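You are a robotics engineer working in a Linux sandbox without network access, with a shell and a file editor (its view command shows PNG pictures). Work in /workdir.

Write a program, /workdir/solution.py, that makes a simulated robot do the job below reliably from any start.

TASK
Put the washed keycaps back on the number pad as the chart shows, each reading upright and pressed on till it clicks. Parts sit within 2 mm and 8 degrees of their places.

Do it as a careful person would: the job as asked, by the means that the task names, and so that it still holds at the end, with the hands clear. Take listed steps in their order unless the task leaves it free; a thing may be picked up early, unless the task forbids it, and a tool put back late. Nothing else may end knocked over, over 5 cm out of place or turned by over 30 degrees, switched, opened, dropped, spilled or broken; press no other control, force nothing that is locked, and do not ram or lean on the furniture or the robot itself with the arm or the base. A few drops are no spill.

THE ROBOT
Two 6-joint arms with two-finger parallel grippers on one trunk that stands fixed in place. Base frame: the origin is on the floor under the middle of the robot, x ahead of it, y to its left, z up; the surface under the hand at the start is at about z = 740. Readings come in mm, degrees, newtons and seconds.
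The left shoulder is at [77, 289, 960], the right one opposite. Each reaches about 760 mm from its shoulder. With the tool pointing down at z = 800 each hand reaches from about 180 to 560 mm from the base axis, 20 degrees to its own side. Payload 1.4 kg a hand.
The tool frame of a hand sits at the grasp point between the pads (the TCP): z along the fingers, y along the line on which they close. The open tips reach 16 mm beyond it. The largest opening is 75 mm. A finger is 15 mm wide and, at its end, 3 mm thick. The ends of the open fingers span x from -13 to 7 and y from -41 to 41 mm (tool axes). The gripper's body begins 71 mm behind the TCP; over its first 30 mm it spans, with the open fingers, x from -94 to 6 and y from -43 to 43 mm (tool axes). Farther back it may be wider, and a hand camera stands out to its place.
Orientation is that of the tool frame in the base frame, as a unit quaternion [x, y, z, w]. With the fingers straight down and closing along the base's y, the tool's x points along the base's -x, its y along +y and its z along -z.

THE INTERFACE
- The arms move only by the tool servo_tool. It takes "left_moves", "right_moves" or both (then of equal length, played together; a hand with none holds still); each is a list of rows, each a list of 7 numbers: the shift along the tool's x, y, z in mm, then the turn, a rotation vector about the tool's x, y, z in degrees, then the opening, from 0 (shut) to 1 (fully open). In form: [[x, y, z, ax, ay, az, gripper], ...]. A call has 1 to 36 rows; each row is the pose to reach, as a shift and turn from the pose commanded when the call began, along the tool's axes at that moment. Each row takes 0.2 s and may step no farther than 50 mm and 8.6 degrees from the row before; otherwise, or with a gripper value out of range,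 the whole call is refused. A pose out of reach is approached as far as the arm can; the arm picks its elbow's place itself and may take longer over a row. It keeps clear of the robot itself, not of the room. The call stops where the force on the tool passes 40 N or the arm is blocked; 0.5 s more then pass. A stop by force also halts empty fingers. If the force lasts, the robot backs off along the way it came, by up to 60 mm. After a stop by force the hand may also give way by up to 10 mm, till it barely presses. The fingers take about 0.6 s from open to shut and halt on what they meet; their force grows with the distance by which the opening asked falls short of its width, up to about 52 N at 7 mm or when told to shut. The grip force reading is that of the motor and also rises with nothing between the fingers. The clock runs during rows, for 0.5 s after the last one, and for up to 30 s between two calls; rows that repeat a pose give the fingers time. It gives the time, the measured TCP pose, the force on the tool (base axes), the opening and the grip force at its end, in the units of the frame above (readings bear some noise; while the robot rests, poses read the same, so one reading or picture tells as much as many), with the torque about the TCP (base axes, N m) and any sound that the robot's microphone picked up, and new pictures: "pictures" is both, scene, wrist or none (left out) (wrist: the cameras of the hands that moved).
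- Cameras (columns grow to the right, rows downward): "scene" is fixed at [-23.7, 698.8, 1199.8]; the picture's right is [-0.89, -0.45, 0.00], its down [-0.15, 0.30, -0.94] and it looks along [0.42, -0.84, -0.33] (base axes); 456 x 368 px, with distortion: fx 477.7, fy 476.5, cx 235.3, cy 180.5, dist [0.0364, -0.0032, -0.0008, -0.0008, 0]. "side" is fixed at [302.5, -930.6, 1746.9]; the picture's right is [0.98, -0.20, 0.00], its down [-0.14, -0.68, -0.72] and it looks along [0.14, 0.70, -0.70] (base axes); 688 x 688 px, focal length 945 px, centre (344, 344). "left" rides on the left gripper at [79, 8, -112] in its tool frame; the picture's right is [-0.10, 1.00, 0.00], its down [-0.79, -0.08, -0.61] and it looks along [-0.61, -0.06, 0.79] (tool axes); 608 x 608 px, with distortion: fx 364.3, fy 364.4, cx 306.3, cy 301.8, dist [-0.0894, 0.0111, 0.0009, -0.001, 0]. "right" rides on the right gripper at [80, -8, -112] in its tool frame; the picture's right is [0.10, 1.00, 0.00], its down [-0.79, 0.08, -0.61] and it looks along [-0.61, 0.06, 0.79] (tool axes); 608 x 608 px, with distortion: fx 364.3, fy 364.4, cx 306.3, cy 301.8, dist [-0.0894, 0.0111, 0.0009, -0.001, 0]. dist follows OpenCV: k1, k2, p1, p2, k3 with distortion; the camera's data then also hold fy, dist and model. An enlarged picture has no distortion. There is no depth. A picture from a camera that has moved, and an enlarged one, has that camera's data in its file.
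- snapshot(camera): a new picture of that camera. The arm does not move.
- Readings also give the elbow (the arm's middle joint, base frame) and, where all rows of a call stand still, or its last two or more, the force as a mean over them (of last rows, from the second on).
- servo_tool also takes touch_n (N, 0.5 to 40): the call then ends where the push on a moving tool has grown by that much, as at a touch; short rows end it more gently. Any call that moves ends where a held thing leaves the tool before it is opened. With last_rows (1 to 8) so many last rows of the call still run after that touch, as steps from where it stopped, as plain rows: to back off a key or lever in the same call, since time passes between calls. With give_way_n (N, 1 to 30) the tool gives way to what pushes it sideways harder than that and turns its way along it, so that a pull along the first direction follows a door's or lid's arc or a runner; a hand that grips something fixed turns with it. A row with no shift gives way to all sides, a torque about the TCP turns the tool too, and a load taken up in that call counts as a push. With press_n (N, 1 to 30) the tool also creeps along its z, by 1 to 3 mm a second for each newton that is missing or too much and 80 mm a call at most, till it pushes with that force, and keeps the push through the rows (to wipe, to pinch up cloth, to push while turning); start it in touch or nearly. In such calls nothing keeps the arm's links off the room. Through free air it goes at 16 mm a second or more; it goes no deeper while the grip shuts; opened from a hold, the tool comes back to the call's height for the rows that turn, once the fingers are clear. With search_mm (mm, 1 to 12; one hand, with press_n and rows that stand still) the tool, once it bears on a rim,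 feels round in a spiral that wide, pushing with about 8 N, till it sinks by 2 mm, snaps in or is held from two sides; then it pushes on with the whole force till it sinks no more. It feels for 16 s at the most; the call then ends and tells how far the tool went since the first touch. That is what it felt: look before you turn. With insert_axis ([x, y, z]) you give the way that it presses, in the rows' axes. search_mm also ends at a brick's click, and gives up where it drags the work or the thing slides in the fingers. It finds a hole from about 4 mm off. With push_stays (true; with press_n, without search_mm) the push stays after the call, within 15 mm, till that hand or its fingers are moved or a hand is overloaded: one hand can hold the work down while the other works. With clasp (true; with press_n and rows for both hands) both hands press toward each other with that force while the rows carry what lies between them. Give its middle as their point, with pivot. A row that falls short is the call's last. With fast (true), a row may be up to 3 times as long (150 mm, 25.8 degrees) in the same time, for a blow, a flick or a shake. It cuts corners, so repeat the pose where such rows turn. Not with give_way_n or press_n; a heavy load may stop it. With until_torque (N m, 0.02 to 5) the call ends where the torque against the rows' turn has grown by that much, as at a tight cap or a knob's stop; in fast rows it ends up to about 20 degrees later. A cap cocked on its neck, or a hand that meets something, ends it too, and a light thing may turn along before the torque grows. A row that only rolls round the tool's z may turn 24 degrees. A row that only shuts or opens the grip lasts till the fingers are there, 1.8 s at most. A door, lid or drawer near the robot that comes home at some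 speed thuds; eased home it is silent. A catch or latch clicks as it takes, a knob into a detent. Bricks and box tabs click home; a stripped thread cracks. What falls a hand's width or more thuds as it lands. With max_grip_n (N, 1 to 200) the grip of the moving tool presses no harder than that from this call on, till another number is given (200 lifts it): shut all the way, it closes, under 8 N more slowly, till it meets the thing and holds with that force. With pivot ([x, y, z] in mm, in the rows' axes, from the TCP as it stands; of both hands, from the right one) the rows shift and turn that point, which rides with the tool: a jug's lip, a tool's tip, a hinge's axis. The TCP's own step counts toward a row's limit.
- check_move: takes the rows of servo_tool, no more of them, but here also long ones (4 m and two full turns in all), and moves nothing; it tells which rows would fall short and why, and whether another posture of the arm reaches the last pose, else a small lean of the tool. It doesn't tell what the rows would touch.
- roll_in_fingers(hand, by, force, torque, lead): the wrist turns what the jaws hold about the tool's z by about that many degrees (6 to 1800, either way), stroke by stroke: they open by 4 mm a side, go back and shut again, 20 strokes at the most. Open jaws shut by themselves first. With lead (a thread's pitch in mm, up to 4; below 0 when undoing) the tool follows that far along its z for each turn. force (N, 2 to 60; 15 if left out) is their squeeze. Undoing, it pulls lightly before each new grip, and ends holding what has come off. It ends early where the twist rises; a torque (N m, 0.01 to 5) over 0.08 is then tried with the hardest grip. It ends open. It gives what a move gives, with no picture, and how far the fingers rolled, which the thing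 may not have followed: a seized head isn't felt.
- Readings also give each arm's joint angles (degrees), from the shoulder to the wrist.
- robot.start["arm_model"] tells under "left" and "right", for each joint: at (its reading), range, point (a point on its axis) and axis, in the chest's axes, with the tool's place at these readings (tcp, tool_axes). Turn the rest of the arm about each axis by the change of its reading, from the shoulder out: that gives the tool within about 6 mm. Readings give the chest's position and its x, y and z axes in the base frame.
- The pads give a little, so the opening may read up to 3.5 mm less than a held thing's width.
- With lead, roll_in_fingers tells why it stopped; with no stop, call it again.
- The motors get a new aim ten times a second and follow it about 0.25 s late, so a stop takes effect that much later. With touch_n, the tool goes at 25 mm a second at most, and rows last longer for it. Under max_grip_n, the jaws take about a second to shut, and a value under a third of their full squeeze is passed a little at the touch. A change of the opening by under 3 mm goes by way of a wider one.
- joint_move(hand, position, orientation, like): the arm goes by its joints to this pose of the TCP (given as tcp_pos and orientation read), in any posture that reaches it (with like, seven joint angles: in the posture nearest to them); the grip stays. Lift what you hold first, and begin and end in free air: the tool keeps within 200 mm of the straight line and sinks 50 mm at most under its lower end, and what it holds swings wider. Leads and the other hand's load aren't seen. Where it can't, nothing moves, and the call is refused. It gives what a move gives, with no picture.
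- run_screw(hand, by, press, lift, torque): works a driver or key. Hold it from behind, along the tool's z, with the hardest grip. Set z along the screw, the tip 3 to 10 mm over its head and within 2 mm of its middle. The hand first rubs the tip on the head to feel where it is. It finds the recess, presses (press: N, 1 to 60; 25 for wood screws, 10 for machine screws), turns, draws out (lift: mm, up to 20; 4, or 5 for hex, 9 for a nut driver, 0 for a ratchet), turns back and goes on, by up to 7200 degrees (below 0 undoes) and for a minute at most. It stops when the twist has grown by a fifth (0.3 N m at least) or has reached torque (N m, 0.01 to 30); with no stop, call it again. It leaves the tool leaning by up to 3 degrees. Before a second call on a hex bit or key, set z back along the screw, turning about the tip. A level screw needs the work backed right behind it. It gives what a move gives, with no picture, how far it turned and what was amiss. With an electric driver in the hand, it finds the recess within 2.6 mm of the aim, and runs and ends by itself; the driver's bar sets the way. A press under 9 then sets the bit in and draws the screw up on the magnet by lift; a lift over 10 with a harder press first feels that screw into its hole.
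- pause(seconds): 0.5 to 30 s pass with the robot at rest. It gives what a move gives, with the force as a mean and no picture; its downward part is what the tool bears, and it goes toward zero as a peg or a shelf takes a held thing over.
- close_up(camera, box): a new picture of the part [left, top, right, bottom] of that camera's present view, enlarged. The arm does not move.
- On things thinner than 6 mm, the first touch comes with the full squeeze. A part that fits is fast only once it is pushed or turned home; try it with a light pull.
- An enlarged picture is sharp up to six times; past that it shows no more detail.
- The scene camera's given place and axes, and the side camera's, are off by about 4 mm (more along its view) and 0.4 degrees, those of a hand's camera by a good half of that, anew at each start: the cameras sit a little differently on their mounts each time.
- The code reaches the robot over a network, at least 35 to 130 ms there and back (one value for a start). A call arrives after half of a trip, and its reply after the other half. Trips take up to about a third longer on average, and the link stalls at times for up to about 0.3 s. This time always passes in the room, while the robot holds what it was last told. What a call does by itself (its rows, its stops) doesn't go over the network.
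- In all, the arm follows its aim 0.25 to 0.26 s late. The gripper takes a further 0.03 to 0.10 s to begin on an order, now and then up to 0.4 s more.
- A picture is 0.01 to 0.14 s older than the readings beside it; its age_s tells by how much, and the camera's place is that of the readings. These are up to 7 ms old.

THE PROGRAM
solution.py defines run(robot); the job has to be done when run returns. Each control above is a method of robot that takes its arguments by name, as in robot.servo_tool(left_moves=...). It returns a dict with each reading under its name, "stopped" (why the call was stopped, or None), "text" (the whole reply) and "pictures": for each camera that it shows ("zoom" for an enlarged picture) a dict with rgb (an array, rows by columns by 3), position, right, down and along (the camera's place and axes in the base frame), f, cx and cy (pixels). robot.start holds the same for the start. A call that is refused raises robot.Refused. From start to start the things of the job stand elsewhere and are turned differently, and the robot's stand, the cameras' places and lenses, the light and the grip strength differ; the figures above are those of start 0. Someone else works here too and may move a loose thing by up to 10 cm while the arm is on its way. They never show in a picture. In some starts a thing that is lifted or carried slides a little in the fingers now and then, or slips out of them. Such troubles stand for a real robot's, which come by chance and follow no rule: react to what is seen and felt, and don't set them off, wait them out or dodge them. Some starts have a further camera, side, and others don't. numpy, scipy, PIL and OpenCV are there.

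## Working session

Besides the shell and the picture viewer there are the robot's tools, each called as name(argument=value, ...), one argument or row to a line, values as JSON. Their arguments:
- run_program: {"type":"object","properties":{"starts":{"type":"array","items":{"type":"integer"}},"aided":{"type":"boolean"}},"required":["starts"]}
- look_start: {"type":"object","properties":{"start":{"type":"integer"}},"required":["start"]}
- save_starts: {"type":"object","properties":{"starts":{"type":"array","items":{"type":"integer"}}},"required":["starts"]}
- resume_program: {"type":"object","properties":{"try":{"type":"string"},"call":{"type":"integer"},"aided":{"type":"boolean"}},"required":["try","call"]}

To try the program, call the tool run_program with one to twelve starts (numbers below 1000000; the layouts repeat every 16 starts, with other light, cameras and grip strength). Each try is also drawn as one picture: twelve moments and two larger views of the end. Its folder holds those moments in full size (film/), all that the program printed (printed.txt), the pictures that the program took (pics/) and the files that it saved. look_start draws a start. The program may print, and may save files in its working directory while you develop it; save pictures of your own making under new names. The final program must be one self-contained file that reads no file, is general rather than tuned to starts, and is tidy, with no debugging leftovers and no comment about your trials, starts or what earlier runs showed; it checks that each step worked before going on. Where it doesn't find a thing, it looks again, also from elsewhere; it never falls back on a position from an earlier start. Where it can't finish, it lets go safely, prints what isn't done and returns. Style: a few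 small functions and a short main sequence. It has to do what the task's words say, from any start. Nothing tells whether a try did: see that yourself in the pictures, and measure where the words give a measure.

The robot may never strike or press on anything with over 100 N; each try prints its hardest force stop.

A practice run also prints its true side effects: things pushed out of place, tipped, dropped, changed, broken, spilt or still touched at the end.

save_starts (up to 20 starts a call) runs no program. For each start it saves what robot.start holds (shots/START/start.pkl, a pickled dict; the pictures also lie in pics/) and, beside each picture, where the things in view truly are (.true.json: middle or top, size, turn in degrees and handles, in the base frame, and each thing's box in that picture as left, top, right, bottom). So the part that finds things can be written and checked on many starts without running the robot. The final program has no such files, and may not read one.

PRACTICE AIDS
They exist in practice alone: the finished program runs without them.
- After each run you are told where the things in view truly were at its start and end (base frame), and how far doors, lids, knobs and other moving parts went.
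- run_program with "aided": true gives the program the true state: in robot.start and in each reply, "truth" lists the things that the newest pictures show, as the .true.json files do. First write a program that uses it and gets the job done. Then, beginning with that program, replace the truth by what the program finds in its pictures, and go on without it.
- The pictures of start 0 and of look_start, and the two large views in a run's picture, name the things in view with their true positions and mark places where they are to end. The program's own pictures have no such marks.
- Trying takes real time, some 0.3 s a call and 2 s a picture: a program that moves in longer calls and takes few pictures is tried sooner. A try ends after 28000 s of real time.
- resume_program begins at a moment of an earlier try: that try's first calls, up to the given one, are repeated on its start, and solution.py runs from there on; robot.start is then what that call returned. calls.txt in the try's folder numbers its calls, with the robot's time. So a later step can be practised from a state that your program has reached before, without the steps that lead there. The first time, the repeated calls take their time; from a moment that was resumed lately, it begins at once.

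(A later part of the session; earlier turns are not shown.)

```bash
cd /workdir && cat src/a_head.py src/b_geom.py src/c_vis.py
```

```text
"""Put the keycaps back on the number pad, steering by the wrist cameras.

Poses are 4x4 matrices in mm and degrees. A cap's frame lies in the middle of its underside and
the pad's amid the tops of its stems, both with x to the reader's right and z up. A hand's frame
is the tool frame moved out to the fingertips.
"""
import re
from collections import Counter, namedtuple
from functools import cache
from itertools import product

import cv2
import numpy as np
from numpy.lib.stride_tricks import sliding_window_view
from numpy.linalg import inv, norm
from scipy.optimize import least_squares
from scipy.spatial.transform import Rotation

CHART = ["789-", "456+", "123=", "0%.="]  # from the back row to the front; = is Enter
# The ink on each cap's top as a 9 x 9 thumbnail, from 0 (bare) to 9 (covered).
LEGENDS = {
    "7": "056650000 011450000 001710000 005400000 008200000 006000000 111000000 335444451 212321230",
    "8": "026620000 063370000 036630000 064460000 073370000 025520000 212100000 325300000 022100000",
    "9": "026610000 073460000 073370000 026570000 043550000 015510000 232122210 334444430 102311300",
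    "-": "000000000 000000000 166652000 144331000 000000000 000000000 242012000 243344400 233434200",
    "4": "001630000 005740000 025540000 072650000 055761000 000320000 210022100 313544200 232322200",
    "5": "046640000 053000000 067730000 021280000 053470000 025510000 224103000 346445000 233334000",
    "6": "015620000 054330000 075620000 073370000 054460000 015510000 232122200 343354400 111321100",
    "+": "002200000 004300000 278771000 015410000 004300000 000000000 040030300 163545400 323434400",
    "1": "015500000 045600000 003600000 003600000 014610000 046660000 231000300 342544400 232234300",
    "2": "026620000 053460000 000650000 006500000 056210000 056650000 231000000 315444541 231322221",
    "3": "026620000 042460000 003630000 002550000 064470000 025520000 231132210 333343330 102311110",
    "0": "016610000 054450000 072270000 072270000 054450000 015510000 211010000 344461000 232332000",
    "%": "000000000 253320000 335540000 035523000 022351000 000000000 242102000 344425000 210424000",
    ".": "000000000 000000000 001100000 019910000 018800000 000000000 232002000 314543000 232322000",
    "=": "133331000 133331000 000000000 000000000 000000000 000000000 000000000 000000000 232233320",
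}
# A cap's cross sections as (half width, corner radius, height); the Enter cap is longer.
CAP_RINGS = [(9.0, 0.45, 0.0), (7.63, 1.54, 10.58), (7.22, 1.2, 11.0), (8.6, 0.75, 4.0)]
CAP_HEIGHT = 11.0
KEY_PITCH = 19.0
BENCH_Z, BOARD_Z, STEM_Z = 740.0, 748.0, 771.0
RESTING_Z, SEATED_Z = -2.65, -3.85  # a cap on its stem, before and after the click
CARRY_Z = 800.0
BASE_X, BASE_Z = 165.0, 862.0  # the front and the top of the robot's base plate
# A finger's cross sections as (way back from the tip, least x, greatest x, thickness).
FINGER = np.array([(0, -5, 5, 3), (22, -16, 8, 7), (50, -40, 10, 18), (80, -90, 10, 30), (120, -94, 10, 30)])
FULL_OPENING = 75.0
GRIP_N, MOST_PRESS_N = 15.0, 28.0
MOST_TRIES, MOST_TRIES_IN_ALL = 16, 80
SIDES = {"left": 1, "right": -1}


# ---------------------------------------------------------------- geometry

def frame(position=(0, 0, 0), rotation=(0, 0, 0)):
    pose = np.eye(4)
    pose[:3, :3], pose[:3, 3] = cv2.Rodrigues(np.radians(rotation))[0], position
    return pose


def shift(x=0, y=0, z=0):
    return frame((x, y, z))


def turn(x=0, y=0, z=0):
    return frame(rotation=(x, y, z))


def vector(pose):
    return np.r_[pose[:3, 3], Rotation.from_matrix(pose[:3, :3]).as_rotvec(degrees=True)]


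def apply(pose, points):
    return np.asarray(points) @ pose[:3, :3].T + pose[:3, 3]


def tilt(pose):
    return np.degrees(np.arccos(np.clip(pose[2, 2], -1, 1)))


def yaw(pose):
    return np.degrees(np.arctan2(pose[1, 0], pose[0, 0]))


def angle(pose):
    return norm(vector(pose)[3:])


def between(start, goal, share):
    way = vector(inv(start) @ goal) * share
    return start @ frame(way[:3], way[3:])


def strides(start, goal, mm, degrees):
    """How many steps of this size lie between two poses."""
    return max(norm((goal - start)[:3, 3]) / mm, angle(inv(start) @ goal) / degrees)


def pointing(heading, pitch):
    """Fingers down, then pitched forward along a heading."""
    return turn(z=heading) @ turn(y=180 - pitch)


def forward(side, q):
    """The hand's pose for six joint angles."""
    return (frame((60, 300 * side, 960), (0, 0, q[0])) @ frame((20, 0, 0), (0, q[1], 0))
            @ frame((0, 0, 264), (0, q[2], 0)) @ frame((0, 0, 252.2), (0, q[3], 0))
            @ frame((0, 0, 74), (-q[4], 0, 0)) @ turn(z=q[5]) @ shift(44, 0, 182.4))


def joints(side, pose):
    """The six joint angles for a pose of the hand; beyond reach, the elbow's is 0."""
    wrist = apply(pose, (-44, 0, -182.4)) - (60, 300 * side, 960)
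    azimuth = np.arctan2(wrist[1], wrist[0])
    wrist, x, z = np.array([wrist, pose[:3, 0], pose[:3, 2]]) @ turn(z=np.degrees(azimuth))[:3, :3]
    lean = np.arctan2(z[0], -z[2])
    out, up = wrist[0] - 20 - 74 * np.sin(lean), wrist[2] + 74 * np.cos(lean)
    elbow = np.arccos(np.clip((out ** 2 + up ** 2 - 264 ** 2 - 252.2 ** 2) / (528 * 252.2), -1, 1))
    shoulder = np.arctan2(out, up) - np.arctan2(252.2 * np.sin(elbow), 264 + 252.2 * np.cos(elbow))
    roll = np.arctan2(x[1] / np.hypot(z[0], z[2]), -x[0] * np.cos(lean) - x[2] * np.sin(lean))
    return np.degrees([azimuth, shoulder, elbow, np.pi - lean - shoulder - elbow, np.arcsin(z[1]), roll])


# ---------------------------------------------------------------- shapes

def ring(half_x, half_y, radius, z):
    """Sixteen points round a rectangle with rounded corners, anticlockwise."""
    signs = np.repeat([(1, 1), (-1, 1), (-1, -1), (1, -1)], 4, axis=0)
    angles = np.radians(np.arange(4)[:, None] * 90 + [0, 30, 60, 90]).ravel()
    centres = signs * (half_x - radius, half_y - radius)
    return np.c_[centres + radius * np.c_[np.cos(angles), np.sin(angles)], np.full(16, z)]


def loop(points):
    return np.stack([points, np.roll(points, -1, axis=0)], axis=1)


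def pieces(edges, length):
    """Cut edges into short pieces and leave out the tiny ones."""
    spans = edges[:, 1] - edges[:, 0]
    counts = np.round(norm(spans, axis=1) / length).astype(int)
    edge = np.repeat(np.arange(len(edges)), counts)
    share = ((np.arange(len(edge)) - (counts.cumsum() - counts)[edge])[:, None] + [0, 1]) / counts[edge, None]
    return edges[edge, :1] + share[..., None] * spans[edge, None]


CAP_POINTS = {long: np.vstack([ring(half, half + long * KEY_PITCH / 2, radius, z)
                               for half, radius, z in CAP_RINGS]) for long in (False, True)}
MIDDLE = (0, 0, CAP_HEIGHT / 2)
STEMS = {key: np.mean([((c - 1.5) * KEY_PITCH, (1.5 - r) * KEY_PITCH, 0)
                       for r, c in product(range(4), repeat=2) if CHART[r][c] == key], axis=0)
         for key in LEGENDS}
# The tops of the board, and of the nest, the case, the switches and the stems, in the pad's frame.
BOARD = ring(420, 178, 0, -23) - (0, 21, 0)
PAD_PARTS = [ring(53, 56, 0, -18) + (0, 2, 0), ring(46, 50, 0, -10) + (0, 4, 0), ring(37, 37, 0, -4),
             *(ring(4, 4, 0, 0) + stem for stem in STEMS.values())]


class Cap(namedtuple("Cap", "pose long key")):
    """A keycap; its key is None as long as its legend hasn't been read."""

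    @property
    def middle(self):
        return apply(self.pose, MIDDLE)

    @property
    def points(self):
        return apply(self.pose, CAP_POINTS[self.long])

    def moved(self, motion):
        return self._replace(pose=motion @ self.pose)

    def scaled(self, factor):
        return self.middle + factor * (self.points - self.middle)

    def matches(self, other, mm, degrees):
        """Whether two caps lie alike; one whose legend hasn't been read may read any way round."""
        unread = None in (self.key, other.key)
        twists = [angle(inv(self.pose @ turn(z=90 * k)) @ other.pose) for k in range(4 if unread else 1)]
        close = norm(self.middle - other.middle) < mm and min(twists) < degrees
        return close and (unread or self.key == other.key)


def cap_on(pad, key, z=SEATED_Z):
    """A cap upright on its own stem, or above it."""
    return Cap(pad @ frame(STEMS[key] + (0, 0, z)), key == "=", key)


def cap_edges(view, pose, long):
    """The edges of a cap that show in a view: its outline and the creases between its faces."""
    points, eye = CAP_POINTS[long], apply(inv(pose), view.pose[:3, 3])
    base, top, waist = points[:16], points[16:32], points[48:]
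    hull = cv2.convexHull(view.project(apply(pose, points)), returnPoints=False).ravel()
    normals = np.cross(np.roll(top, -1, axis=0) - top, top - base)
    facing = (normals * (eye - base)).sum(1) > 0.12 * norm(eye) * norm(normals, axis=1)
    edges = [loop(points[hull])]
    if eye[2] - CAP_HEIGHT > 0.12 * norm(eye):
        edges.append(loop(top)[facing])
    if eye[2] < -0.12 * norm(eye):
        edges += [loop(base)[facing], loop(ring(4.2, 4.2, 0, 0))]
    return pieces(np.vstack(edges), 1.0)


# ---------------------------------------------------------------- seeing

class View:
    """An undistorted picture and the pose of the camera that took it."""

    def __init__(self, picture, pose):
        self.rgb = cv2.GaussianBlur(picture["rgb"].astype(np.float32), (0, 0), 1)
        self.f, self.centre, self.pose = picture["f"], np.array([picture["cx"], picture["cy"]]), pose

    def project(self, points):
        seen = apply(inv(self.pose), points)
        return (seen[..., :2] / np.maximum(seen[..., 2:], 1) * self.f + self.centre).astype(np.float32)

    def ray(self, pixel):
        ray = self.pose[:3, :3] @ np.r_[(pixel - self.centre) / self.f, 1]
        return ray / norm(ray)

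    def locate(self, pixel, z):
        ray = self.ray(pixel)
        return self.pose[:3, 3] + ray * (z - self.pose[2, 3]) / min(ray[2], -0.01)

    def scale(self, point):
        """Pixels per mm at a point."""
        return self.f / max(apply(inv(self.pose), point)[2], 1)

    def sample(self, pixels):
        return cv2.remap(self.rgb, pixels.astype(np.float32), None, cv2.INTER_LINEAR,
                         borderMode=cv2.BORDER_REPLICATE)


def silhouette(view, solids):
    mask = np.zeros(view.rgb.shape[:2], np.uint8)
    for solid in solids:
        cv2.fillConvexPoly(mask, np.int32(cv2.convexHull(view.project(solid))), 1)
    return mask


def stem_red(view):
    red, green, blue = cv2.split(view.rgb)
    return np.uint8((red > 1.35 * green + 8) & (green - blue < 0.25 * (red - blue)))


def hidden(view, points, solids):
    """Which points fall outside the picture or within the outline of one of the solids."""
    mask = np.pad(silhouette(view, solids)[4:-4, 4:-4], 4, constant_values=1)
    column, row = np.clip(np.int32(view.project(points)), 0, len(mask) - 1).T
    return cv2.dilate(mask, np.ones((7, 7)))[row, column] > 0


def uncovered(view, pose, edges, solids):
    return edges[~hidden(view, apply(pose, edges.mean(1)), solids)]


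def project_edges(view, edges):
    """The middles of edges in the picture, and the directions across them."""
    ends = view.project(edges)
    across = (ends[:, 1] - ends[:, 0]) @ [[0, -1], [1, 0]]
    return ends.mean(1), across / (norm(across, axis=1, keepdims=True) + 1e-9)


def slide(view, pose, edges, leeway):
    """Shift a pose across the line of sight to where its edges meet the most contrast."""
    if len(edges) < 20:
        return pose
    middles, across = project_edges(view, apply(pose, edges))
    scale = view.scale(pose[:3, 3])
    slides = np.array(list(product(np.arange(-leeway, leeway, 0.3) * scale, repeat=2)))
    spots, step = slides[:, None] + middles, 0.25 * scale * across
    differences = norm(view.sample(spots + step) - view.sample(spots - step), axis=2)
    contrast = np.sqrt(np.minimum(differences, 60)).sum(1)
    ray = view.ray(view.project(pose[:3, 3]) + slides[contrast.argmax()])
    sight = pose[:3, 3] - view.pose[:3, 3]
    return frame(ray * norm(sight) - sight) @ pose


def seek_edges(view, edges, reach):
    """Across each edge: the way to the colour step nearby, its direction, and if there is one."""
    middles, across = project_edges(view, edges)
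    steps = np.arange(-reach - 2, reach + 3)
    colours = view.sample(middles[:, None] + steps[:, None] * across[:, None])
    slope = norm(colours[:, 2:] - colours[:, :-2], axis=2)
    before, at, after = slope[:, :-2], slope[:, 1:-1], slope[:, 2:]
    merit = at * (at >= before) * (at > after) * np.exp(-(steps[2:-2] / reach) ** 2)
    fine = steps[2:-2] + np.clip((after - before) / np.maximum(4 * at - 2 * before - 2 * after, 1e-3), -1, 1)
    return fine[np.arange(len(edges)), merit.argmax(1)], across, merit.max(1) > 4


def fit_edges(view, pose, model, reaches):
    """Pull a pose on to the picture. Gives the pose and the share of the edges that agree."""
    for reach in reaches:
        edges = model(pose)
        if len(edges) < 20:
            return pose, 0.0
        way, across, found = seek_edges(view, apply(pose, edges), reach)
        points, relative = edges.mean(1), inv(view.pose) @ pose
        seen = apply(relative, points)
        pull = np.c_[across, -(across * seen[:, :2]).sum(1) / seen[:, 2]] @ relative[:3, :3]
        pull *= view.f / seen[:, 2:]
        slopes, step = np.c_[pull, np.radians(np.cross(points, pull))], np.zeros(6)
        for width in reach * np.array([1, 0.7, 0.5, 0.4, 0.3]):
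            weighted = slopes.T * found / (1 + ((way - slopes @ step) / width) ** 2) ** 2
            step = np.linalg.solve(weighted @ slopes + 0.02 * np.eye(6), weighted @ way)
        pose = pose @ frame(step[:3], step[3:])
    return pose, np.mean(found * np.exp(-((way - slopes @ step) / 0.8) ** 2))


def cap_spots(view, known):
    """Where cap-sized patches lie, apart from known solids; the board and the bench both lack red."""
    red, green, blue = cv2.split(view.rgb + 4)
    redness = cv2.GaussianBlur(np.log(red / green), (0, 0), 1) - 0.06 * (blue > 1.17 * green)
    ground = redness < min(-0.17, np.percentile(redness, 5) + 0.12)
    if not ground.any():
        return []
    mask = np.uint8(redness > np.median(redness[ground]) + 0.14) & ~silhouette(view, known)
    size = int(4 * view.scale(view.locate(np.array(mask.shape) / 2, BOARD_Z))) | 1
    disc = cv2.getStructuringElement(cv2.MORPH_ELLIPSE, (size, size))
    spots = []
    for outline in cv2.findContours(cv2.morphologyEx(mask, cv2.MORPH_OPEN, disc), cv2.RETR_EXTERNAL,
                                    cv2.CHAIN_APPROX_NONE)[0]:
        spot = view.locate(outline.mean((0, 1)), BOARD_Z + 5)
        whole = 1 < outline.min() and outline.max() < len(mask) - 2
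        if whole and 80 < cv2.contourArea(outline) / view.scale(spot) ** 2 < 1500:
            spots.append(spot)
    return spots


@cache
def sketches(long):
    """A cap drawn from all sides: its attitude, and the direction, row and column of each edge."""
    view, drawn = View(dict(rgb=np.zeros((1, 1, 3)), f=200, cx=25.5, cy=25.5), np.eye(4)), []
    for elevation, spin in product(range(6, 180, 12), range(0, 360, 10)):
        count = int(np.ceil(7 * (1 + long) * np.sin(np.radians(elevation))))
        for azimuth in np.arange(count) * 90 * (1 + long) / count:
            attitude = turn(z=spin) @ turn(x=elevation) @ turn(z=azimuth) @ inv(frame(MIDDLE))
            pose = shift(z=200) @ attitude
            middles, across = project_edges(view, apply(pose, cap_edges(view, pose, long)[::2]))
            directions = np.round(np.arctan2(across[:, 1], across[:, 0]) * 18 / np.pi) % 18
            drawn.append((attitude, tuple(np.int32([directions, middles[:, 1], middles[:, 0]]))))
    return drawn


def edge_maps(patch):
    """For 18 directions and each mm of a patch with 4 pixels a mm, how clear an edge lies near."""
    inkless = cv2.morphologyEx(patch, cv2.MORPH_CLOSE, np.ones((7, 7)))
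    down, right = np.gradient(cv2.GaussianBlur(np.log(inkless + 40), (0, 0), 1), axis=(0, 1))
    steepness, maps = norm(np.dstack([down, right]), axis=2) + 1e-6, []
    for direction in np.radians(np.arange(0, 180, 10)):
        agreement = norm(right * np.cos(direction) + down * np.sin(direction), axis=2) / steepness
        clarity = cv2.GaussianBlur(agreement ** 16 * np.tanh(steepness / 0.04), (0, 0), 1)
        maps.append(cv2.GaussianBlur(cv2.dilate(clarity, np.ones((5, 5))), (0, 0), 1.5)[::4, ::4])
    return np.float32(maps)


def likely_caps(view, near, known):
    """The caps within 15 mm of a point whose edges would best match those in the picture."""
    ray = view.ray(view.project(near))
    azimuth, slope = np.degrees([np.arctan2(ray[1], ray[0]), np.arccos(ray[2])])
    facing = frame(near) @ turn(z=azimuth) @ turn(y=slope)
    x, y = np.meshgrid(*[np.arange(-40, 40.25, 0.25)] * 2)
    pixels = view.project(apply(facing, np.dstack([x, y, 0 * x])))
    middles, free = pixels[100:221:4, 100:221:4], np.ones((31, 31))
    for cap in known:
        free *= norm(middles - view.project(cap.middle), axis=2) > 7 * view.scale(near)
    windows = sliding_window_view(edge_maps(view.sample(pixels)), free.shape, axis=(1, 2))
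    red, green, blue = cv2.split(view.sample(middles))
    orange = (red > 2 * blue + 10) & (green - blue > 0.25 * (red - blue))
    for long in {False, bool(orange.sum() > 30) and not any(cap.long for cap in known)}:
        found = [(cv2.minMaxLoc(windows[edges].sum(0) * free / (len(edges[0]) + 10)), attitude)
                 for attitude, edges in sketches(long)]
        for (*_, (column, row)), attitude in sorted(found, key=lambda item: -item[0][1])[:80]:
            yield Cap(facing @ shift(column - 15, row - 15) @ attitude, long, None)


def ink_on(view, pose, long):
    """How much darker than its surroundings each spot of a cap's top is."""
    x, y = np.meshgrid(np.linspace(-6.43, 6.43, 90), np.linspace(1, -1, 90) * (6.43 + 9.4 * long))
    top = view.sample(view.project(apply(pose, np.dstack([x, y, np.full_like(x, CAP_HEIGHT)]))))[..., 0] + 1
    return 1 - top / cv2.morphologyEx(top, cv2.MORPH_CLOSE, np.ones((29, 29)))


def read_legend(view, pose, long):
    """Name the cap and turn its frame to read upright; the key is None if it can't be read."""
    eye = apply(inv(pose), view.pose[:3, 3])
    ink = cv2.resize(ink_on(view, pose, long), (9, 9), interpolation=cv2.INTER_AREA)
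    if eye[2] - CAP_HEIGHT < 0.2 * norm(eye) or ink.std() < 0.008:
        return Cap(pose, long, None)
    scores = sorted((np.corrcoef(np.rot90(ink, -k).ravel(), [int(c) for c in text if c != " "])[0, 1], key, k)
                    for key, text in LEGENDS.items() if long == (key == "=") for k in range(0, 4, 1 + long))
    score, key, k = scores[-1]
    if score < 0.85 or score < scores[-2][0] + 0.05:
        return Cap(pose, long, None)
    return Cap(pose @ turn(z=90 * k), long, key)


def fit_cap(view, guess, long, covers=(), slack=1.3):
    """The cap within slack mm of a guessed pose, and how well it agrees with the picture."""
    reach = int(np.clip(slack * view.scale(guess[:3, 3]), 4, 16))
    pose, score = fit_edges(view, guess, lambda p: uncovered(view, p, cap_edges(view, p, long), covers),
                            (reach, reach, reach // 2, 3, 2, 2))
    cap = read_legend(view, pose, long)
    return cap, score + 0.3 * (cap.key is not None)


def track_cap(view, cap, covers, leeway):
    """The cap when it lies within leeway mm of where it is expected, or None."""
    edges = uncovered(view, cap.pose, cap_edges(view, cap.pose, cap.long), covers)
    guess = slide(view, cap.pose, edges, leeway)
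    found, score = max((fit_cap(view, guess, cap.long, covers, slack) for slack in (0.3, 0.7, 1.3)),
                       key=lambda fit: fit[1])
    log('  cap', found.key, round(score, 2), found.middle - cap.middle, vector(inv(cap.pose) @ found.pose)[3:])
    return found._replace(key=found.key or cap.key) if score > 0.53 else None


def has_slid(ink, view, cap):
    """Whether a cap's legend has left the place where it showed before."""
    match = cv2.matchTemplate(np.pad(ink_on(view, cap.pose, cap.long), 12, "mean"), ink, cv2.TM_CCOEFF_NORMED)
    _, likeness, _, place = cv2.minMaxLoc(match)
    return likeness < 0.5 or norm(np.subtract(place, 12)) > 2.5


def pad_edges(view, pose, seated, covers):
    """The pad's edges that show: its rim, the crosses on bare stems and the tops of seated caps."""
    arm = np.array([(1.9, -0.55, 0), (1.9, 0.55, 0), (0.55, 0.55, 0)])
    cross = np.vstack([apply(turn(z=90 * k), arm) for k in range(4)])
    rim = pieces(np.vstack([loop(ring(39, 39, 0, -10)), loop(ring(45.6, 49.6, 5, -10.4) + (0, 4, 0))]), 2.5)
    low = np.vstack([rim] + [loop(cross + stem) for key, stem in STEMS.items() if key not in seated])
    eye = apply(inv(pose), view.pose[:3, 3])
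    tops = [top_edges(eye - STEMS[key], key == "=") + STEMS[key] + (0, 0, SEATED_Z) for key in seated]
    low = uncovered(view, pose, low, [cap_on(pose, key).points for key in seated])
    return uncovered(view, pose, np.vstack([low] + tops), covers)


def top_edges(eye, long):
    """The border of a cap's top: below the bevel, or above it where the bevel faces away."""
    below, above = loop(CAP_POINTS[long][16:32]), loop(CAP_POINTS[long][32:48])
    outward = np.cross(below[:, 1] - below[:, 0], (0, 0, 1))
    away = outward @ eye < -eye[2] * norm(outward, axis=1)
    return pieces(np.where(away[:, None, None], above, below), 2.5)


def track_pad(view, guess, seated, covers, leeway):
    """The pad's pose when it lies within leeway mm of a guess, or None."""
    for pose in (guess, guess @ turn(z=3), guess @ turn(z=-3)):
        pose = slide(view, pose, pad_edges(view, pose, seated, covers), leeway)
        edges = pad_edges(view, pose, seated, covers)
        pose, score = fit_edges(view, pose, lambda _: edges, (6, 6, 4, 3, 2, 2))
        log('  pad', len(edges), round(score, 2), vector(pose))
        if score > 0.5:
            return pose
    return None


def find_pad(view):
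    """The pose of the bare pad, roughly, from the pattern of its red stems, or None."""
    mask = cv2.morphologyEx(stem_red(view), cv2.MORPH_CLOSE, np.ones((3, 3)))
    _, _, stats, centres = cv2.connectedComponentsWithStats(mask)
    spots = np.array([view.locate(centre, STEM_Z - 2) for centre in centres])
    sized = [12 < area / view.scale(spot) ** 2 < 110 for area, spot in zip(stats[:, 4], spots)]
    centres, spots, stems = centres[sized], spots[sized], np.array(list(STEMS.values())) - (0, 0, 2.5)
    if len(spots) < 14:
        return None
    anchor = spots[norm(spots - np.median(spots, axis=0), axis=1).argmin()]
    tries = [norm(apply(frame(anchor, (0, 0, heading)) @ frame(-stem), stems)[:, None] - spots, axis=2)
             for heading, stem in product(range(0, 360, 4), stems)]
    gaps = min(tries, key=lambda g: np.minimum(g.min(1), 9).sum())
    matched = gaps.min(1) < 7
    if matched.sum() < 14:
        return None
    rays = (centres[gaps.argmin(1)[matched]] - view.centre) / view.f
    _, rotation, position = cv2.solvePnP(stems[matched], rays, np.eye(3), None, flags=cv2.SOLVEPNP_SQPNP)
    return view.pose @ frame(position.ravel(), np.degrees(rotation.ravel()))


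def find_tips(view, opening):
    """Where the fingertips show in a view that is given in the hand's frame."""
    tips = []
    for side in (-1, 1):
        y, z = np.meshgrid(side * opening / 2 + np.arange(-12, 12, 0.1), np.arange(22, -20, -0.1))
        colours = view.sample(view.project(np.dstack([np.full_like(y, 5), y, z])))
        greenness = np.uint8(np.clip(4 * colours[..., 1] - 3.2 * colours[..., 0], 0, 255))
        mask = cv2.threshold(greenness, 0, 1, cv2.THRESH_OTSU + cv2.THRESH_BINARY_INV)[1]
        labels = cv2.connectedComponents(cv2.morphologyEx(mask, cv2.MORPH_OPEN, np.ones((7, 7))))[1]
        finger = labels == np.bincount(labels[-1], mask[-1]).argmax()
        end = finger & (z > z[finger].max() - 1.5)
        tips.append((5, y[end].mean(), z[end].mean()))
    return np.array(tips)
```

```bash
cd /workdir && cat src/d_hand.py src/e_bench.py src/f_plan.py
```

```text
# ---------------------------------------------------------------- the hands

TIPS = shift(z=16)  # the fingertips in the tool frame


class Hand:
    """One arm and its camera, in true poses: the readings are corrected by joint offsets."""

    def __init__(self, robot, name, sounds):
        self.robot, self.name, self.side, self.reply = robot, name, SIDES[name], robot.start
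        self.offsets, self.opening, self.sounds = np.zeros(6), FULL_OPENING, sounds
        self.lens = robot.start["pictures"][name]
        axes = Rotation.from_matrix(np.c_[self.lens["right"], self.lens["down"], self.lens["along"]])
        self.eye = inv(self.reading) @ frame(self.lens["position"], axes.as_rotvec(degrees=True))

    @property
    def reading(self):
        rotation = Rotation.from_quat(self.reply[self.name + "_orientation"]).as_rotvec(degrees=True)
        return frame(self.reply[self.name + "_tcp_pos"], rotation) @ TIPS

    @property
    def pose(self):
        return self.offset(self.reading, self.offsets)

    @property
    def width(self):
        return self.reply[self.name + "_width"]

    @property
    def holds(self):
        return self.opening == 0 and self.width > 6

    @property
    def push(self):
        return self.reply[self.name + "_contact_force"][2]

    def offset(self, pose, offsets):
        q = joints(self.side, pose)
        return forward(self.side, q + offsets) @ inv(forward(self.side, q)) @ pose

    def fingers(self):
        """Convex pieces that enclose the fingers as they stand."""
        rings = [[[(x, side * (self.width / 2 + y), 0.5 - back)
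                   for x in (least - 1, most + 1) for y in (-0.8, thick + 1)]
                  for back, least, most, thick in FINGER] for side in (-1, 1)]
        return [apply(self.pose, finger[k] + finger[k + 1]) for finger in rings for k in range(3)]

    def outline(self, opening):
        """Points round the camera, its line of sight and the gripper, with a margin away from the tips."""
        points = [apply(self.eye, list(product((-17, 0, 17), (-17, 0, 17), (-29, -12, 5))))]
        points += [np.linspace(self.eye[:3, 3] + (8, y, 5), (10, y, 0), 12)[:8] for y in (-12, 12)]
        for back in np.linspace(0, 11, 18) ** 2:
            least, most, thick = (np.interp(back, FINGER[:, 0], column) for column in FINGER.T[1:])
            across = opening / 2 + np.array([0, 0.5, 1]) * (thick + back / 20)
            along = np.linspace(least - back / 20, most + back / 20, 5)
            points.append(list(product(along, [*across, *-across], [-back])))
        return np.vstack(points)

    def reaches(self, pose, spare=5.0):
        """Whether a pose leaves every joint so many degrees from its end."""
        _, _, elbow, pitch, lean, roll = joints(self.side, pose) - self.offsets
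        return min(elbow - 21, 155 - elbow, 87 - abs(pitch - 13.75), 80 - abs(lean), 117 - abs(roll)) > spare

    def above_base(self, pose, outline):
        """By how much the hand clears the robot's base plate."""
        points = apply(self.offset(pose, -self.offsets), outline)
        return points[points[:, 0] < BASE_X, 2].min(initial=np.inf) - BASE_Z

    def servo(self, poses, **options):
        """One call that takes the hand through these poses; empty fingers close at full speed."""
        if self.opening:
            options.setdefault("max_grip_n", 200)
        moves = [TIPS @ inv(self.reading) @ self.offset(pose, -self.offsets) @ inv(TIPS) for pose in poses]
        rows = [[*vector(move).tolist(), float(self.opening) / FULL_OPENING] for move in moves]
        self.reply = self.robot.servo_tool(**{self.name + "_moves": rows}, **options)
        self.sounds.update(re.findall("snap|pop", str(self.reply.get("heard"))))

    def glide(self, goal, step=4.0):
        """Go to a nearby pose in a straight line and settle there."""
        count = min(33, int(strides(self.pose, goal, step, 4)) + 1)
        self.servo([between(self.pose, goal, k / count) for k in range(1, count)] + [goal] * 3)

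    def grip(self, opening):
        self.opening = min(opening, FULL_OPENING)
        self.servo([self.pose] * 2, max_grip_n=GRIP_N)

    def route(self, goal):
        """Poses that lead straight up, across by the joints and straight down to a goal."""
        start, outline = self.pose, self.outline(max(self.width, self.opening))
        ends = joints(self.side, start), joints(self.side, goal)
        crossing = [forward(self.side, q) for q in np.linspace(*ends, 120)]
        height = max(CARRY_Z, *(pose[2, 3] - self.above_base(pose, outline) + 5 for pose in crossing))
        fine = ([shift(z=z) @ start for z in np.arange(0, height - start[2, 3], 4)]
                + [shift(z=max(0, height - pose[2, 3])) @ pose for pose in crossing]
                + [shift(z=z) @ goal for z in np.arange(0, height - goal[2, 3], 4)[::-1]])
        poses = [start]
        for pose in fine + [goal]:
            count = strides(poses[-1], pose, 28 if pose[2, 3] > height - 1 else 12, 6)
            poses += [between(poses[-1], pose, k / count) for k in range(1, int(count) + 1)]
        return poses[1:] + [goal] * 3

    def travel(self, goal):
        """Go to a pose, crossing over at a safe height. Tells if the hand got there."""
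        for _ in range(5):
            if norm(vector(inv(self.pose) @ goal)) < 8:
                return True
            self.servo(self.route(goal)[:36])
            if self.reply["stopped"]:
                break
        log('TRAVEL FAILED', vector(inv(self.pose) @ goal), self.reply['stopped'])
        return False

    def park(self):
        return self.travel(shift(270, 430 * self.side, 930) @ pointing(0, 0))

    def look(self, point, span):
        """A picture that shows about span mm round a point."""
        camera = self.pose @ self.eye
        x, y, depth = apply(inv(camera), point)
        bend = 1 + self.lens["dist"][0] * min((x * x + y * y) / depth ** 2, 1)
        half = np.clip(self.lens["f"] * span / 2 / depth, 51, 303)
        middle = np.array([x, y]) / depth * bend * self.lens["f"] + (self.lens["cx"], self.lens["cy"])
        left, top = np.clip(middle - half, 0, len(self.lens["rgb"]) - 2 * half).astype(int).tolist()
        box = [left, top, left + int(2 * half), top + int(2 * half)]
        return View(self.robot.close_up(camera=self.name, box=box)["pictures"]["zoom"], camera)

    def measure_eye(self):
        """The camera's place on the hand, from where the open fingertips show."""
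        view = self.look(self.pose[:3, 3], 105)
        view.pose = self.eye
        first, second = find_tips(view, self.width) - self.eye[:3, 3]
        return (5, 0, -0.7) - (first + second) / 2 * (self.width + 3.25) / norm(second - first)


# ---------------------------------------------------------------- the bench

class Bench:
    """The hands and what is known of the pad and the caps."""

    def __init__(self, robot):
        self.handled, self.sounds, self.chance = Counter(), Counter(), np.random.default_rng(0)
        self.hands = [Hand(robot, name, self.sounds) for name in SIDES]
        self.pad, self.seated, self.loose = None, set(), []
        self.heights = np.full((800, 1400), BENCH_Z, np.float32)

    @property
    def missing(self):
        return len(STEMS) - len(self.seated) - len(self.loose)

    @property
    def caps(self):
        return [cap_on(self.pad, key) for key in self.seated] + self.loose

    def whim(self, cap):
        """A random cost that grows with the tries on a cap, so that a failed plan isn't just repeated."""
        return self.chance.normal(0, 2 * min(self.handled[cap.key], 4))

    def cells(self, points):
        """Where points lie on the height map, which has a cell for each mm round the pad."""
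        return np.int32(np.clip(apply(inv(self.pad), points)[:, :2] + (700.5, 400.5), 0, (1399, 799)))

    def map_heights(self):
        """Draw the chart's stand, the board, the nest, the pad and the caps on the height map."""
        self.heights[:] = BENCH_Z + 2.5 * np.maximum(np.arange(-400, 400) - 222, 0)[:, None]
        fixed = [apply(self.pad, part) for part in (BOARD, *PAD_PARTS)]
        for solid in fixed + [cap.points for cap in self.caps]:
            cv2.fillConvexPoly(self.heights, cv2.convexHull(self.cells(solid)), solid[:, 2].max())

    def clearance(self, points):
        """How high each point lies above the things on the bench."""
        column, row = self.cells(points).T
        return points[:, 2] - self.heights[row, column]

    def admits(self, hand, pose, outline):
        """Whether a hand can take a pose without touching anything."""
        return (hand.reaches(pose) and (self.pad is None or self.clearance(apply(pose, outline)).min() > 0.5)
                and hand.above_base(pose, outline) > 0)

    def bring(self, hand, pose):
        """Take a hand to a pose, with the other one out of its way."""
        return all(other.park() for other in self.hands if other is not hand) and hand.travel(pose)

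    def aim_at(self, point, distance, swing=0, pitch=0, hands=None):
        """Point an open hand at a point from a distance. Gives that hand, or None."""
        for hand in hands or sorted(self.hands, key=lambda h: -h.side * point[1]):
            heading = np.degrees(np.arctan2(point[1] - 300 * hand.side, point[0] - 60)) + swing
            for lean in sorted(range(-25, 55, 5), key=lambda p: abs(p - pitch - (point[0] - 330) / 12)):
                pose = frame(point) @ pointing(heading, lean) @ shift(z=-distance)
                if self.admits(hand, pose, hand.outline(FULL_OPENING)):
                    hand.opening = FULL_OPENING
                    return hand if self.bring(hand, pose) else None
        return None

    def forget(self, cap):
        self.loose = [other for other in self.loose
                      if norm(other.middle - cap.middle) > 12 and not (cap.key and other.key == cap.key)]
        self.map_heights()

    def note(self, cap):
        if cap:
            self.forget(cap)
            self.seated.discard(cap.key)
            self.loose.append(cap)
            self.map_heights()


def locate_pad(bench):
    """Look over the bench till the pad shows. Tells if it did."""
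    for swing, x, y in product((0, 40), (430, 330, 530), (0, 140, -140, 280, -280)):
        hand = bench.aim_at((x, y, STEM_Z), 140, swing)
        bench.pad = find_pad(hand.look((x, y, STEM_Z), 330)) if hand else None
        if bench.pad is not None:
            log('PAD', vector(bench.pad))
            bench.pad = frame((*bench.pad[:2, 3], STEM_Z), (0, 0, yaw(bench.pad)))
            bench.map_heights()
            return True
    return False


def sight_pad(bench, hand):
    """Set a hand's camera, then gather its readings and the pad's pose before it, from several sides."""
    places = [hand.measure_eye() for x, y in ((170, -70), (210, -110), (250, -70))
              if bench.aim_at(apply(bench.pad, (-x * hand.side, y, -23)), 80, hands=[hand])]
    log('eye', np.array(places) - hand.eye[:3, 3])
    if places := [place for place in places if norm(place - hand.eye[:3, 3]) < 12]:
        hand.eye[:3, 3] = np.median(places, axis=0)
    sightings = []
    for distance, swing, pitch in ((130, 0, 0), (95, -55, 5), (95, 0, 25), (95, 55, 5), (95, 20, -10)):
        if bench.aim_at(bench.pad[:3, 3], distance, swing, pitch, [hand]):
            view = hand.look(bench.pad[:3, 3], 160)
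            pad = find_pad(view)
            pad = None if pad is None else track_pad(view, pad, (), hand.fingers(), 3)
            sightings += [] if pad is None else [(hand, hand.reading, inv(hand.pose) @ pad)]
    return sightings


def calibrate(bench):
    """Fit the pad's place and the arms' joint offsets to what the cameras see. Tells if that worked."""
    sightings = [sighting for hand in bench.hands for sighting in sight_pad(bench, hand)]

    def unpack(x):
        return frame((x[0], x[1], STEM_Z), (0, 0, x[2])), dict(zip(bench.hands, x[3:].reshape(2, 6)))

    def misfits(x):
        pad, offsets = unpack(x)
        return np.concatenate([x[3:] / 2] + [vector(inv(pad) @ hand.offset(reading, offsets[hand]) @ seen)
                                             * (1, 1, 1, 4, 4, 4) for hand, reading, seen in sightings])

    if any(sum(sighting[0] is hand for sighting in sightings) < 2 for hand in bench.hands):
        return False
    fit = least_squares(misfits, [*bench.pad[:2, 3], yaw(bench.pad)] + [0] * 12, loss="soft_l1", f_scale=2)
    log('CAL', fit.x, '\n', fit.fun[12:].reshape(-1, 6))
    bench.pad, offsets = unpack(fit.x)
    for hand in bench.hands:
        hand.offsets = offsets[hand]
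    return True


def find_cap(bench, view, near):
    """A cap near a point, in whatever attitude, that isn't known yet, or None."""
    def refit(guess):
        cap, score = fit_cap(view, guess.pose, guess.long)
        shown = len(uncovered(view, cap.pose, cap_edges(view, cap.pose, cap.long), ()))
        afloat = max(0, abs(bench.clearance(cap.middle[None])[0] - 7) - 5)
        new = norm(cap.middle - near) < 35 and all(norm(cap.middle - other.middle) > 9 for other in known)
        stems_within = 0 if cap.long else cv2.mean(stems, silhouette(view, [cap.scaled(0.85)]))[0]
        return cap, new * score * (shown / 85) ** 0.4 - 0.03 * afloat - stems_within

    known, stems = bench.caps, stem_red(view)
    caps = likely_caps(view, near, known)
    for count in (12, 4, 1):
        caps, merits = zip(*sorted(map(refit, caps), key=lambda fit: -fit[1])[:count])
    log('find', near, (caps[0].key, caps[0].middle, round(tilt(caps[0].pose))), round(merits[0], 2))
    return caps[0] if merits[0] > 0.68 else None


def examine(bench, hand, point):
    """The cap at a point, once its legend has been read or it looks alike from two sides; or None."""
    seen = [find_cap(bench, hand.look(point, 70), point)]
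    if seen[0] is None or seen[0].key and abs(bench.clearance(seen[0].points).min()) < 2.5:
        return seen[0]
    for swing, pitch in ((0, 0), (50, 0), (-50, 0), (0, 25)):
        hand = bench.aim_at(point, 70, swing, pitch)
        if cap := hand and find_cap(bench, hand.look(point, 70), point):
            if cap.key or any(cap.matches(other, 7, 12) for other in seen):
                return cap
            seen.append(cap)
    return None


def search_board(bench, near, lost, radius):
    """Look over the board and the bench round a point till no more caps are missing than were lost."""
    unseen = apply(bench.pad, list(product(range(-420, 421, 30), range(-200, 221, 30), [-20])))
    unseen = np.array(sorted(unseen, key=lambda point: norm(point - near)))
    while bench.missing > lost and len(unseen) and norm((unseen[0] - near)[:2]) < radius:
        point, unseen = unseen[0], unseen[1:]
        if not (hand := bench.aim_at(point, 170, bench.chance.uniform(-15, 15))):
            continue
        view, lookout, fingers = hand.look(point, 500), hand.pose, hand.fingers()
        covered = [hidden(view, unseen + (x, y, 0), fingers) for x, y in product((-25, 25), repeat=2)]
        unseen = unseen[np.any(covered, axis=0) | (norm(unseen - point, axis=1) > 220)]
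        known = [apply(bench.pad, 1.12 * np.vstack(PAD_PARTS))] + [cap.scaled(1.3) for cap in bench.caps]
        log('SEARCH', point, len(unseen))
        for spot in cap_spots(view, known):
            in_sight = norm(spot - point) < 250 and not hidden(view, spot[None], fingers)[0]
            if in_sight and bench.bring(hand, lookout):
                bench.note(examine(bench, hand, spot))


def search_pad(bench, near, lost, radius):
    """Look likewise for caps that lie loose on the pad or against it."""
    spots = apply(bench.pad, list(product(range(-60, 61, 24), range(-58, 63, 24), [0])))
    spots[:, 2] += 6 - bench.clearance(spots)
    swing = bench.chance.uniform(-60, 60)
    for spot in sorted(spots, key=lambda spot: norm(spot - near)):
        if bench.missing > lost and norm((spot - near)[:2]) < radius:
            hand = bench.aim_at((spot + bench.pad[:3, 3]) / 2, 80, swing)
            bench.note(hand and examine(bench, hand, spot))


def search(bench, near, lost):
    """Find a cap again that was last near a point, in ever wider circles."""
    for radius in (30, 100, 900):
        search_board(bench, near, lost, radius + 60)
        search_pad(bench, near, lost, radius)


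def survey(bench):
    """Look everywhere for the caps that are missing, twice over."""
    for look in (search_board, search_board, search_pad, search_pad):
        look(bench, bench.pad[:3, 3], 0, 900)


# ---------------------------------------------------------------- planning

Grasp = namedtuple("Grasp", "hand pose opening pitch flaw")
PITCHES = [*range(-30, -5, 5), *range(10, 55, 5)]  # fingers that stand square to a cap hold it badly
BEST_PITCH = 11


def grasps(bench, cap, axes, edge=0, most_lift=1):
    """The ways to pinch a cap with the very tips, closing along one of these axes."""
    for hand, axis in product(bench.hands, [axis for axis in axes if abs(axis[2]) < 0.55]):
        opening = np.ptp(cap.points @ axis) + 10
        outline = np.vstack([hand.outline(opening), hand.outline(opening - 8)])
        skew = np.degrees(np.arccos(min(1, abs(axis @ cap.pose[:3, :3]).max())))
        level = turn(z=np.degrees(np.arctan2(-axis[0], axis[1]))) @ turn(x=np.degrees(np.arcsin(axis[2])))
        for pitch in PITCHES:
            pose = (frame(cap.middle + (0, 0, 1.5 + abs(pitch) / 50)) @ level @ turn(y=180 - pitch)
                    @ shift(-(edge or np.clip(pitch / 8, -2.5, 2.5)), 0, 1 + skew / 25))
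            headroom = hand.above_base(pose, outline)
            lift = max(0, 0.6 - bench.clearance(apply(pose, outline)).min(), 0.1 - headroom)
            if lift < most_lift and bench.admits(hand, shift(z=lift) @ pose, outline):
                flaw = skew + 10 * lift + 6 * abs(edge) + max(0, 15 - headroom)
                yield Grasp(hand, shift(z=lift) @ pose, opening, pitch, flaw)


def strain(hand, pose):
    """How awkward a pose is for the arm."""
    azimuth, _, elbow, _, _, roll = joints(hand.side, pose)
    return max(0, 55 - elbow) / 2 + max(0, abs(roll) - 90) / 5 + max(0, abs(azimuth) - 55) / 3


def plan_seating(bench, cap):
    """The best grasp with which a cap can go straight to its stem, or None."""
    cap = cap._replace(pose=frame(cap.pose[:3, 3], (0, 0, yaw(cap.pose))))
    motion = cap_on(bench.pad, cap.key, 10).pose @ inv(cap.pose)

    def arrives(grasp):
        hand, end = grasp.hand, motion @ grasp.pose
        return (-20 <= grasp.pitch <= 30 and bench.admits(hand, end, hand.outline(25))
                and all(hand.reaches(end @ turn(x=roll), 1) for roll in (-3, 3)))

    def cost(grasp):
        effort = strain(grasp.hand, grasp.pose) / 2 + strain(grasp.hand, motion @ grasp.pose)
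        return effort + abs(grasp.pitch - BEST_PITCH) + grasp.flaw + bench.whim(cap)

    options = grasps(bench, cap, [*cap.pose[:3, :2].T, *-cap.pose[:3, :2].T])
    return min(filter(arrives, options), key=cost, default=None)


def releases(bench, hand, opening):
    """The poses in which a hand can put a cap down on a free spot of the board."""
    room = cv2.distanceTransform(np.uint8(abs(bench.heights - BOARD_Z) < 1), cv2.DIST_L2, 5)
    spots = np.array(list(product(range(250, 460, 10), range(-300, 301, 10), [BOARD_Z + 6])))
    column, row = bench.cells(spots).T
    outline, poses = hand.outline(opening), []
    for x, y in ((310, 70), (370, 170)):
        merits = np.minimum(room[row, column], 55) - norm(spots[:, :2] - (x, y * hand.side), axis=1) / 5
        poses += [frame(spots[merits.argmax()]) @ pointing(heading, pitch)
                  for heading, pitch in product(range(0, 360, 15), PITCHES)]
    return [pose for pose in poses if bench.admits(hand, pose, outline)]


def choose_release(bench, poses, held):
    """The release that leaves a held cap most nearly upright and turned like the pad, and its cost."""
    poses = np.array(poses)
    ends = inv(bench.pad) @ poses @ held.pose
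    tilts, pitches = np.degrees(np.arccos(np.clip([ends[:, 2, 2], -poses[:, 2, 2]], -1, 1)))
    costs = np.maximum(tilts - 10, tilts / 2) + 0.3 * pitches - 15 * ends[:, 0, 0] * (tilts < 45)
    return costs.min(), poses[costs.argmin()]


def plan_shifting(bench, cap):
    """The best grasp with which to put a cap down again in a handier place and attitude, or None."""
    axes = [*cap.pose[:3, :3].T, *-cap.pose[:3, :3].T] + [turn(z=z)[:3, 0] for z in range(0, 360, 15)]
    drops = {hand: releases(bench, hand, 35) for hand in bench.hands}

    def cost(grasp):
        outcome = choose_release(bench, drops[grasp.hand], cap.moved(inv(grasp.pose)))[0]
        effort = strain(grasp.hand, grasp.pose) + 0.3 * abs(grasp.pitch - BEST_PITCH)
        return outcome + effort + grasp.flaw + bench.whim(cap)

    options = [grasp for edge in (0, 5, -5) for grasp in grasps(bench, cap, axes, edge, 3)]
    return min((grasp for grasp in options if drops[grasp.hand]), key=cost, default=None)
```

```bash
cd /workdir && cat src/g_act.py
```

```text
# ---------------------------------------------------------------- handling

def before(view, cap, others):
    """The shapes of the other caps that may hide a part of this one."""
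    eye = view.pose[:3, 3]
    return [other.points for other in others if norm(other.middle - eye) < norm(cap.middle - eye) + 1]


def pick(bench, cap, grasp):
    """Close in on a cap by sight and lift it. Gives the cap in the hand's frame, or None."""
    hand, seen = grasp.hand, cap
    hand.opening = grasp.opening + 12
    if not bench.bring(hand, shift(z=22) @ grasp.pose):
        return None
    for height, leeway, gain in ((8, 8, 1), (0.5, 4, 0.9), (0, 3, 0.5), (0, 3, 0.5), (0, 3, 0.5)):
        view = hand.look(seen.middle, 50 + 20 * cap.long)
        covers = hand.fingers() + before(view, seen, bench.caps)
        seen = track_cap(view, seen, covers, leeway) or (seen if height == 0 else None)
        if seen is None or not seen.matches(cap, 15, 12):
            log('PICK: cap changed')
            return None
        goal = frame(seen.middle - cap.middle + (0, 0, height)) @ grasp.pose
        miss = (hand.pose - goal)[:3, 3]
        log('  err', miss + (0, 0, height))
        if norm(miss[:2]) < 1.8 and -1.2 < miss[2] < 0.7:
            break
        hand.opening = grasp.opening
        hand.glide(frame((1 - gain) * miss) @ goal)
    if norm(miss) > 4:
        log('PICK: blocked')
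        return None
    hand.grip(0)
    held = seen.moved(inv(hand.pose))
    hand.glide(shift(z=20) @ hand.pose, 8)
    log('  width', hand.width)
    return held.moved(shift(y=-held.middle[1])) if hand.holds else None


def let_go(hand, gap):
    hand.grip(hand.width + gap)
    hand.glide(shift(z=22) @ hand.pose, 6)


def set_down(bench, hand, held):
    """Put a held cap on a free spot of the board."""
    goal = choose_release(bench, releases(bench, hand, hand.width + 14) or [hand.pose], held)[1]
    shape = apply(goal, np.vstack([held.points, hand.outline(30)]))
    goal = shift(z=1 - bench.clearance(shape).min()) @ goal
    log('SET DOWN', goal[:3, 3], 'pitch', 180 - tilt(goal), 'cap tilt', tilt(goal @ held.pose))
    if hand.travel(shift(z=10) @ goal):
        hand.glide(goal)
    let_go(hand, 14)


def way_in(bench, held):
    """How far beside its stem to aim a held cap, at what height to line it up and at which to let go.

    It keeps a little off a neighbour on a finger's side; between two it is let go before the fingers wedge.
    """
    hand = inv(held.pose)
    sides = {np.sign(way @ hand[:3, 1]) for way in (STEMS[key] - STEMS[held.key] for key in bench.seated)
             if 15 < abs(way @ hand[:3, 1]) < 30 and norm(np.cross(way, hand[:3, 1])) < 14}
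    tips_clear = SEATED_Z + CAP_HEIGHT + 0.7 - hand[2, 3] + 5 * abs(hand[2, 0])
    lining = max(3, tips_clear + 0.7) if sides else 3
    return -0.3 * sum(sides) * hand[:2, 1], lining, tips_clear if len(sides) == 2 else RESTING_Z


def insert(bench, hand, held, ink):
    """Lower a held cap on to its stem by sight. Tells if it got there without shifting in the fingers."""
    pad, height = bench.pad, 16
    hover = cap_on(pad, held.key, height).pose @ inv(held.pose)
    if not (hand.reaches(hover, 0) and hand.travel(hover)):
        return False
    aim, lining, release = way_in(bench, held)
    for leeway in [6] + [3] * 13:
        cap, guess = held.moved(hand.pose), frame((pad - bench.pad)[:3, 3]) @ bench.pad
        view = hand.look(cap.middle, 95)
        pad = track_pad(view, guess, bench.seated, hand.fingers() + [cap.points], leeway)
        if pad is None or has_slid(ink, view, cap):
            log('NO PAD' if pad is None else 'SLID')
            return False
        place = apply(inv(pad), cap.pose[:3, 3]) - STEMS[held.key]
        miss, above = place[:2] - aim, place[2]
        log('  miss', np.r_[miss, above], vector(inv(pad) @ cap.pose)[3:], hand.push, np.r_[aim, release])
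        if height == release and norm(miss) < 1.3 and above < max(2.5, release + 1.5):
            return True
        if hand.push > 6 and above > 4:
            log('BLOCKED')
            return False
        if above > 13 or above > lining + 3 and norm(miss) > 1.6:
            height = 10
        else:
            height = release if above < lining + 3 and norm(miss) < 0.9 else lining
        goal = cap_on(pad @ shift(*aim + 0.4 * miss * (above < 13)), held.key, height)
        hand.glide(goal.pose @ inv(held.pose), 2.5)
    return False


def press(hand, cap):
    """Push on a cap with the shut fingertips till it clicks or they skid. Tells if it stood firm."""
    lowest = apply(hand.pose, (np.clip(-30 * hand.pose[2, 0], -4, 4), 0, 0))
    top = frame(apply(cap.pose, (0, 0, CAP_HEIGHT)) - lowest) @ hand.pose
    hand.opening, snaps = 3, hand.sounds["snap"]
    hand.glide(shift(z=12) @ top)
    hand.glide(shift(z=5) @ top)
    if hand.width > 6:
        return False
    for pushed in range(10, 36, 5):
        hand.glide(shift(z=-10) @ top if pushed == 10 else shift(z=-5) @ hand.pose, 2.5)
        log('  press', pushed, (hand.pose - top)[:3, 3], hand.push)
        if hand.sounds["snap"] > snaps or hand.push > MOST_PRESS_N or norm((hand.pose - top)[:2, 3]) > 5:
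            break
    firm = hand.push > MOST_PRESS_N
    hand.glide(shift(z=pushed + 15) @ hand.pose, 10)
    return firm


def fasten(bench, key, hands):
    """Press a cap if it is seen to sit upright on its own stem. Tells if it is fast then."""
    expected, snaps = cap_on(bench.pad, key).middle, bench.sounds["snap"]
    for swing in (0, 40, -40):
        if not (hand := bench.aim_at(expected, 35, swing, hands=hands)):
            continue
        view = hand.look(expected, 95)
        if (pad := track_pad(view, bench.pad, bench.seated | {key}, hand.fingers(), 6)) is None:
            continue
        place, others = cap_on(pad, key, RESTING_Z), [cap_on(pad, other) for other in bench.seated]
        cap = track_cap(view, place, hand.fingers() + before(view, place, others), 2)
        if cap and cap.matches(place, 4, 12):
            was_fast = press(hand, place) and cap.matches(cap_on(pad, key), 2, 6)
            return was_fast or bench.sounds["snap"] > snaps
    return False


def seat(bench, key, hands=None):
    """Press a cap on and note the outcome. Tells if it is seated."""
    bench.seated.discard(key)
    if fasten(bench, key, hands):
        bench.seated.add(key)
    log('SEATED' if key in bench.seated else 'NOT SEATED', key)
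    bench.map_heights()
    return key in bench.seated


def mend(bench, near):
    """If seated caps were heard to pop, press them again, the nearest first, till those are found."""
    due = bench.sounds.pop("pop", 0) + bench.sounds["snap"] - len(bench.seated)
    for key in sorted(bench.seated, key=lambda key: norm(cap_on(bench.pad, key).middle - near)):
        if bench.sounds["snap"] - len(bench.seated) < due:
            seat(bench, key)


def carry(bench, cap, grasp, direct):
    """Take a cap to its stem or, failing that, to a free spot. Gives where it left the fingers."""
    hand = grasp.hand
    if (held := pick(bench, cap, grasp)) is None:
        return cap.middle
    try:
        view = hand.look(apply(hand.pose, held.middle), 50 + 20 * cap.long)
        seen = track_cap(view, held.moved(hand.pose), hand.fingers(), 4)
        held = seen.moved(inv(hand.pose)) if seen else held
        log('  held', vector(held.pose)[:3])
        if seen and direct and insert(bench, hand, held, ink_on(view, seen.pose, seen.long)):
            let_go(hand, 4.5)
            seat(bench, cap.key, [hand])
            return cap_on(bench.pad, cap.key).middle
    finally:
        if hand.holds:
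            set_down(bench, hand, held)
    return hand.pose[:3, 3]


def handle(bench, cap):
    """Bring a cap a step nearer to being seated. Gives where it was last."""
    bench.forget(cap)
    bench.handled[cap.key] += 1
    if cap.key and cap.matches(cap_on(bench.pad, cap.key), 7, 12) and seat(bench, cap.key):
        return cap.middle
    direct = None if askew(cap) else plan_seating(bench, cap)
    grasp = direct or plan_shifting(bench, cap)
    log('HANDLE', cap.key, cap.middle, round(tilt(cap.pose)), 'direct' if direct else 'shift', grasp and (grasp.hand.name, np.round(grasp[2:]), joints(grasp.hand.side, grasp.pose).round()))
    return carry(bench, cap, grasp, bool(direct)) if grasp else cap.middle


def askew(cap):
    """Whether a cap doesn't simply stand on the board or the bench."""
    return cap.key is None or tilt(cap.pose) > 10 or cap.middle[2] > BOARD_Z + 12


def next_cap(bench):
    """Caps that need righting come first; then row by row, so that a finger always has room."""
    def rank(cap):
        return bench.handled[cap.key] // 4, -1 if askew(cap) else "".join(CHART).rindex(cap.key)

    hopeful = [cap for cap in bench.loose if bench.handled[cap.key] < MOST_TRIES]
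    return min(hopeful, key=rank, default=None) if bench.handled.total() < MOST_TRIES_IN_ALL else None


def place_caps(bench):
    """Work through the loose caps, looking again for each that ends up anywhere but on its stem."""
    while cap := next_cap(bench):
        lost = bench.missing
        near = handle(bench, cap)
        mend(bench, near)
        search(bench, near, lost)


def finish(bench):
    """Open the hands, take them clear and say what is left to do."""
    for hand in bench.hands:
        hand.opening = FULL_OPENING
        hand.park()
    left = " ".join(key for key in STEMS if key not in bench.seated).replace("=", "Enter")
    print("Not pressed on: " + left if left else "All keycaps are pressed on.")


def run(robot):
    bench = Bench(robot)
    try:
        if any(locate_pad(bench) and calibrate(bench) for _ in range(2)):
            for _ in range(3):
                survey(bench)
                place_caps(bench)
        else:
            print("The number pad wasn't found.")
    except robot.Refused as refusal:
        print("A move was refused:", refusal)
    finish(bench)
```

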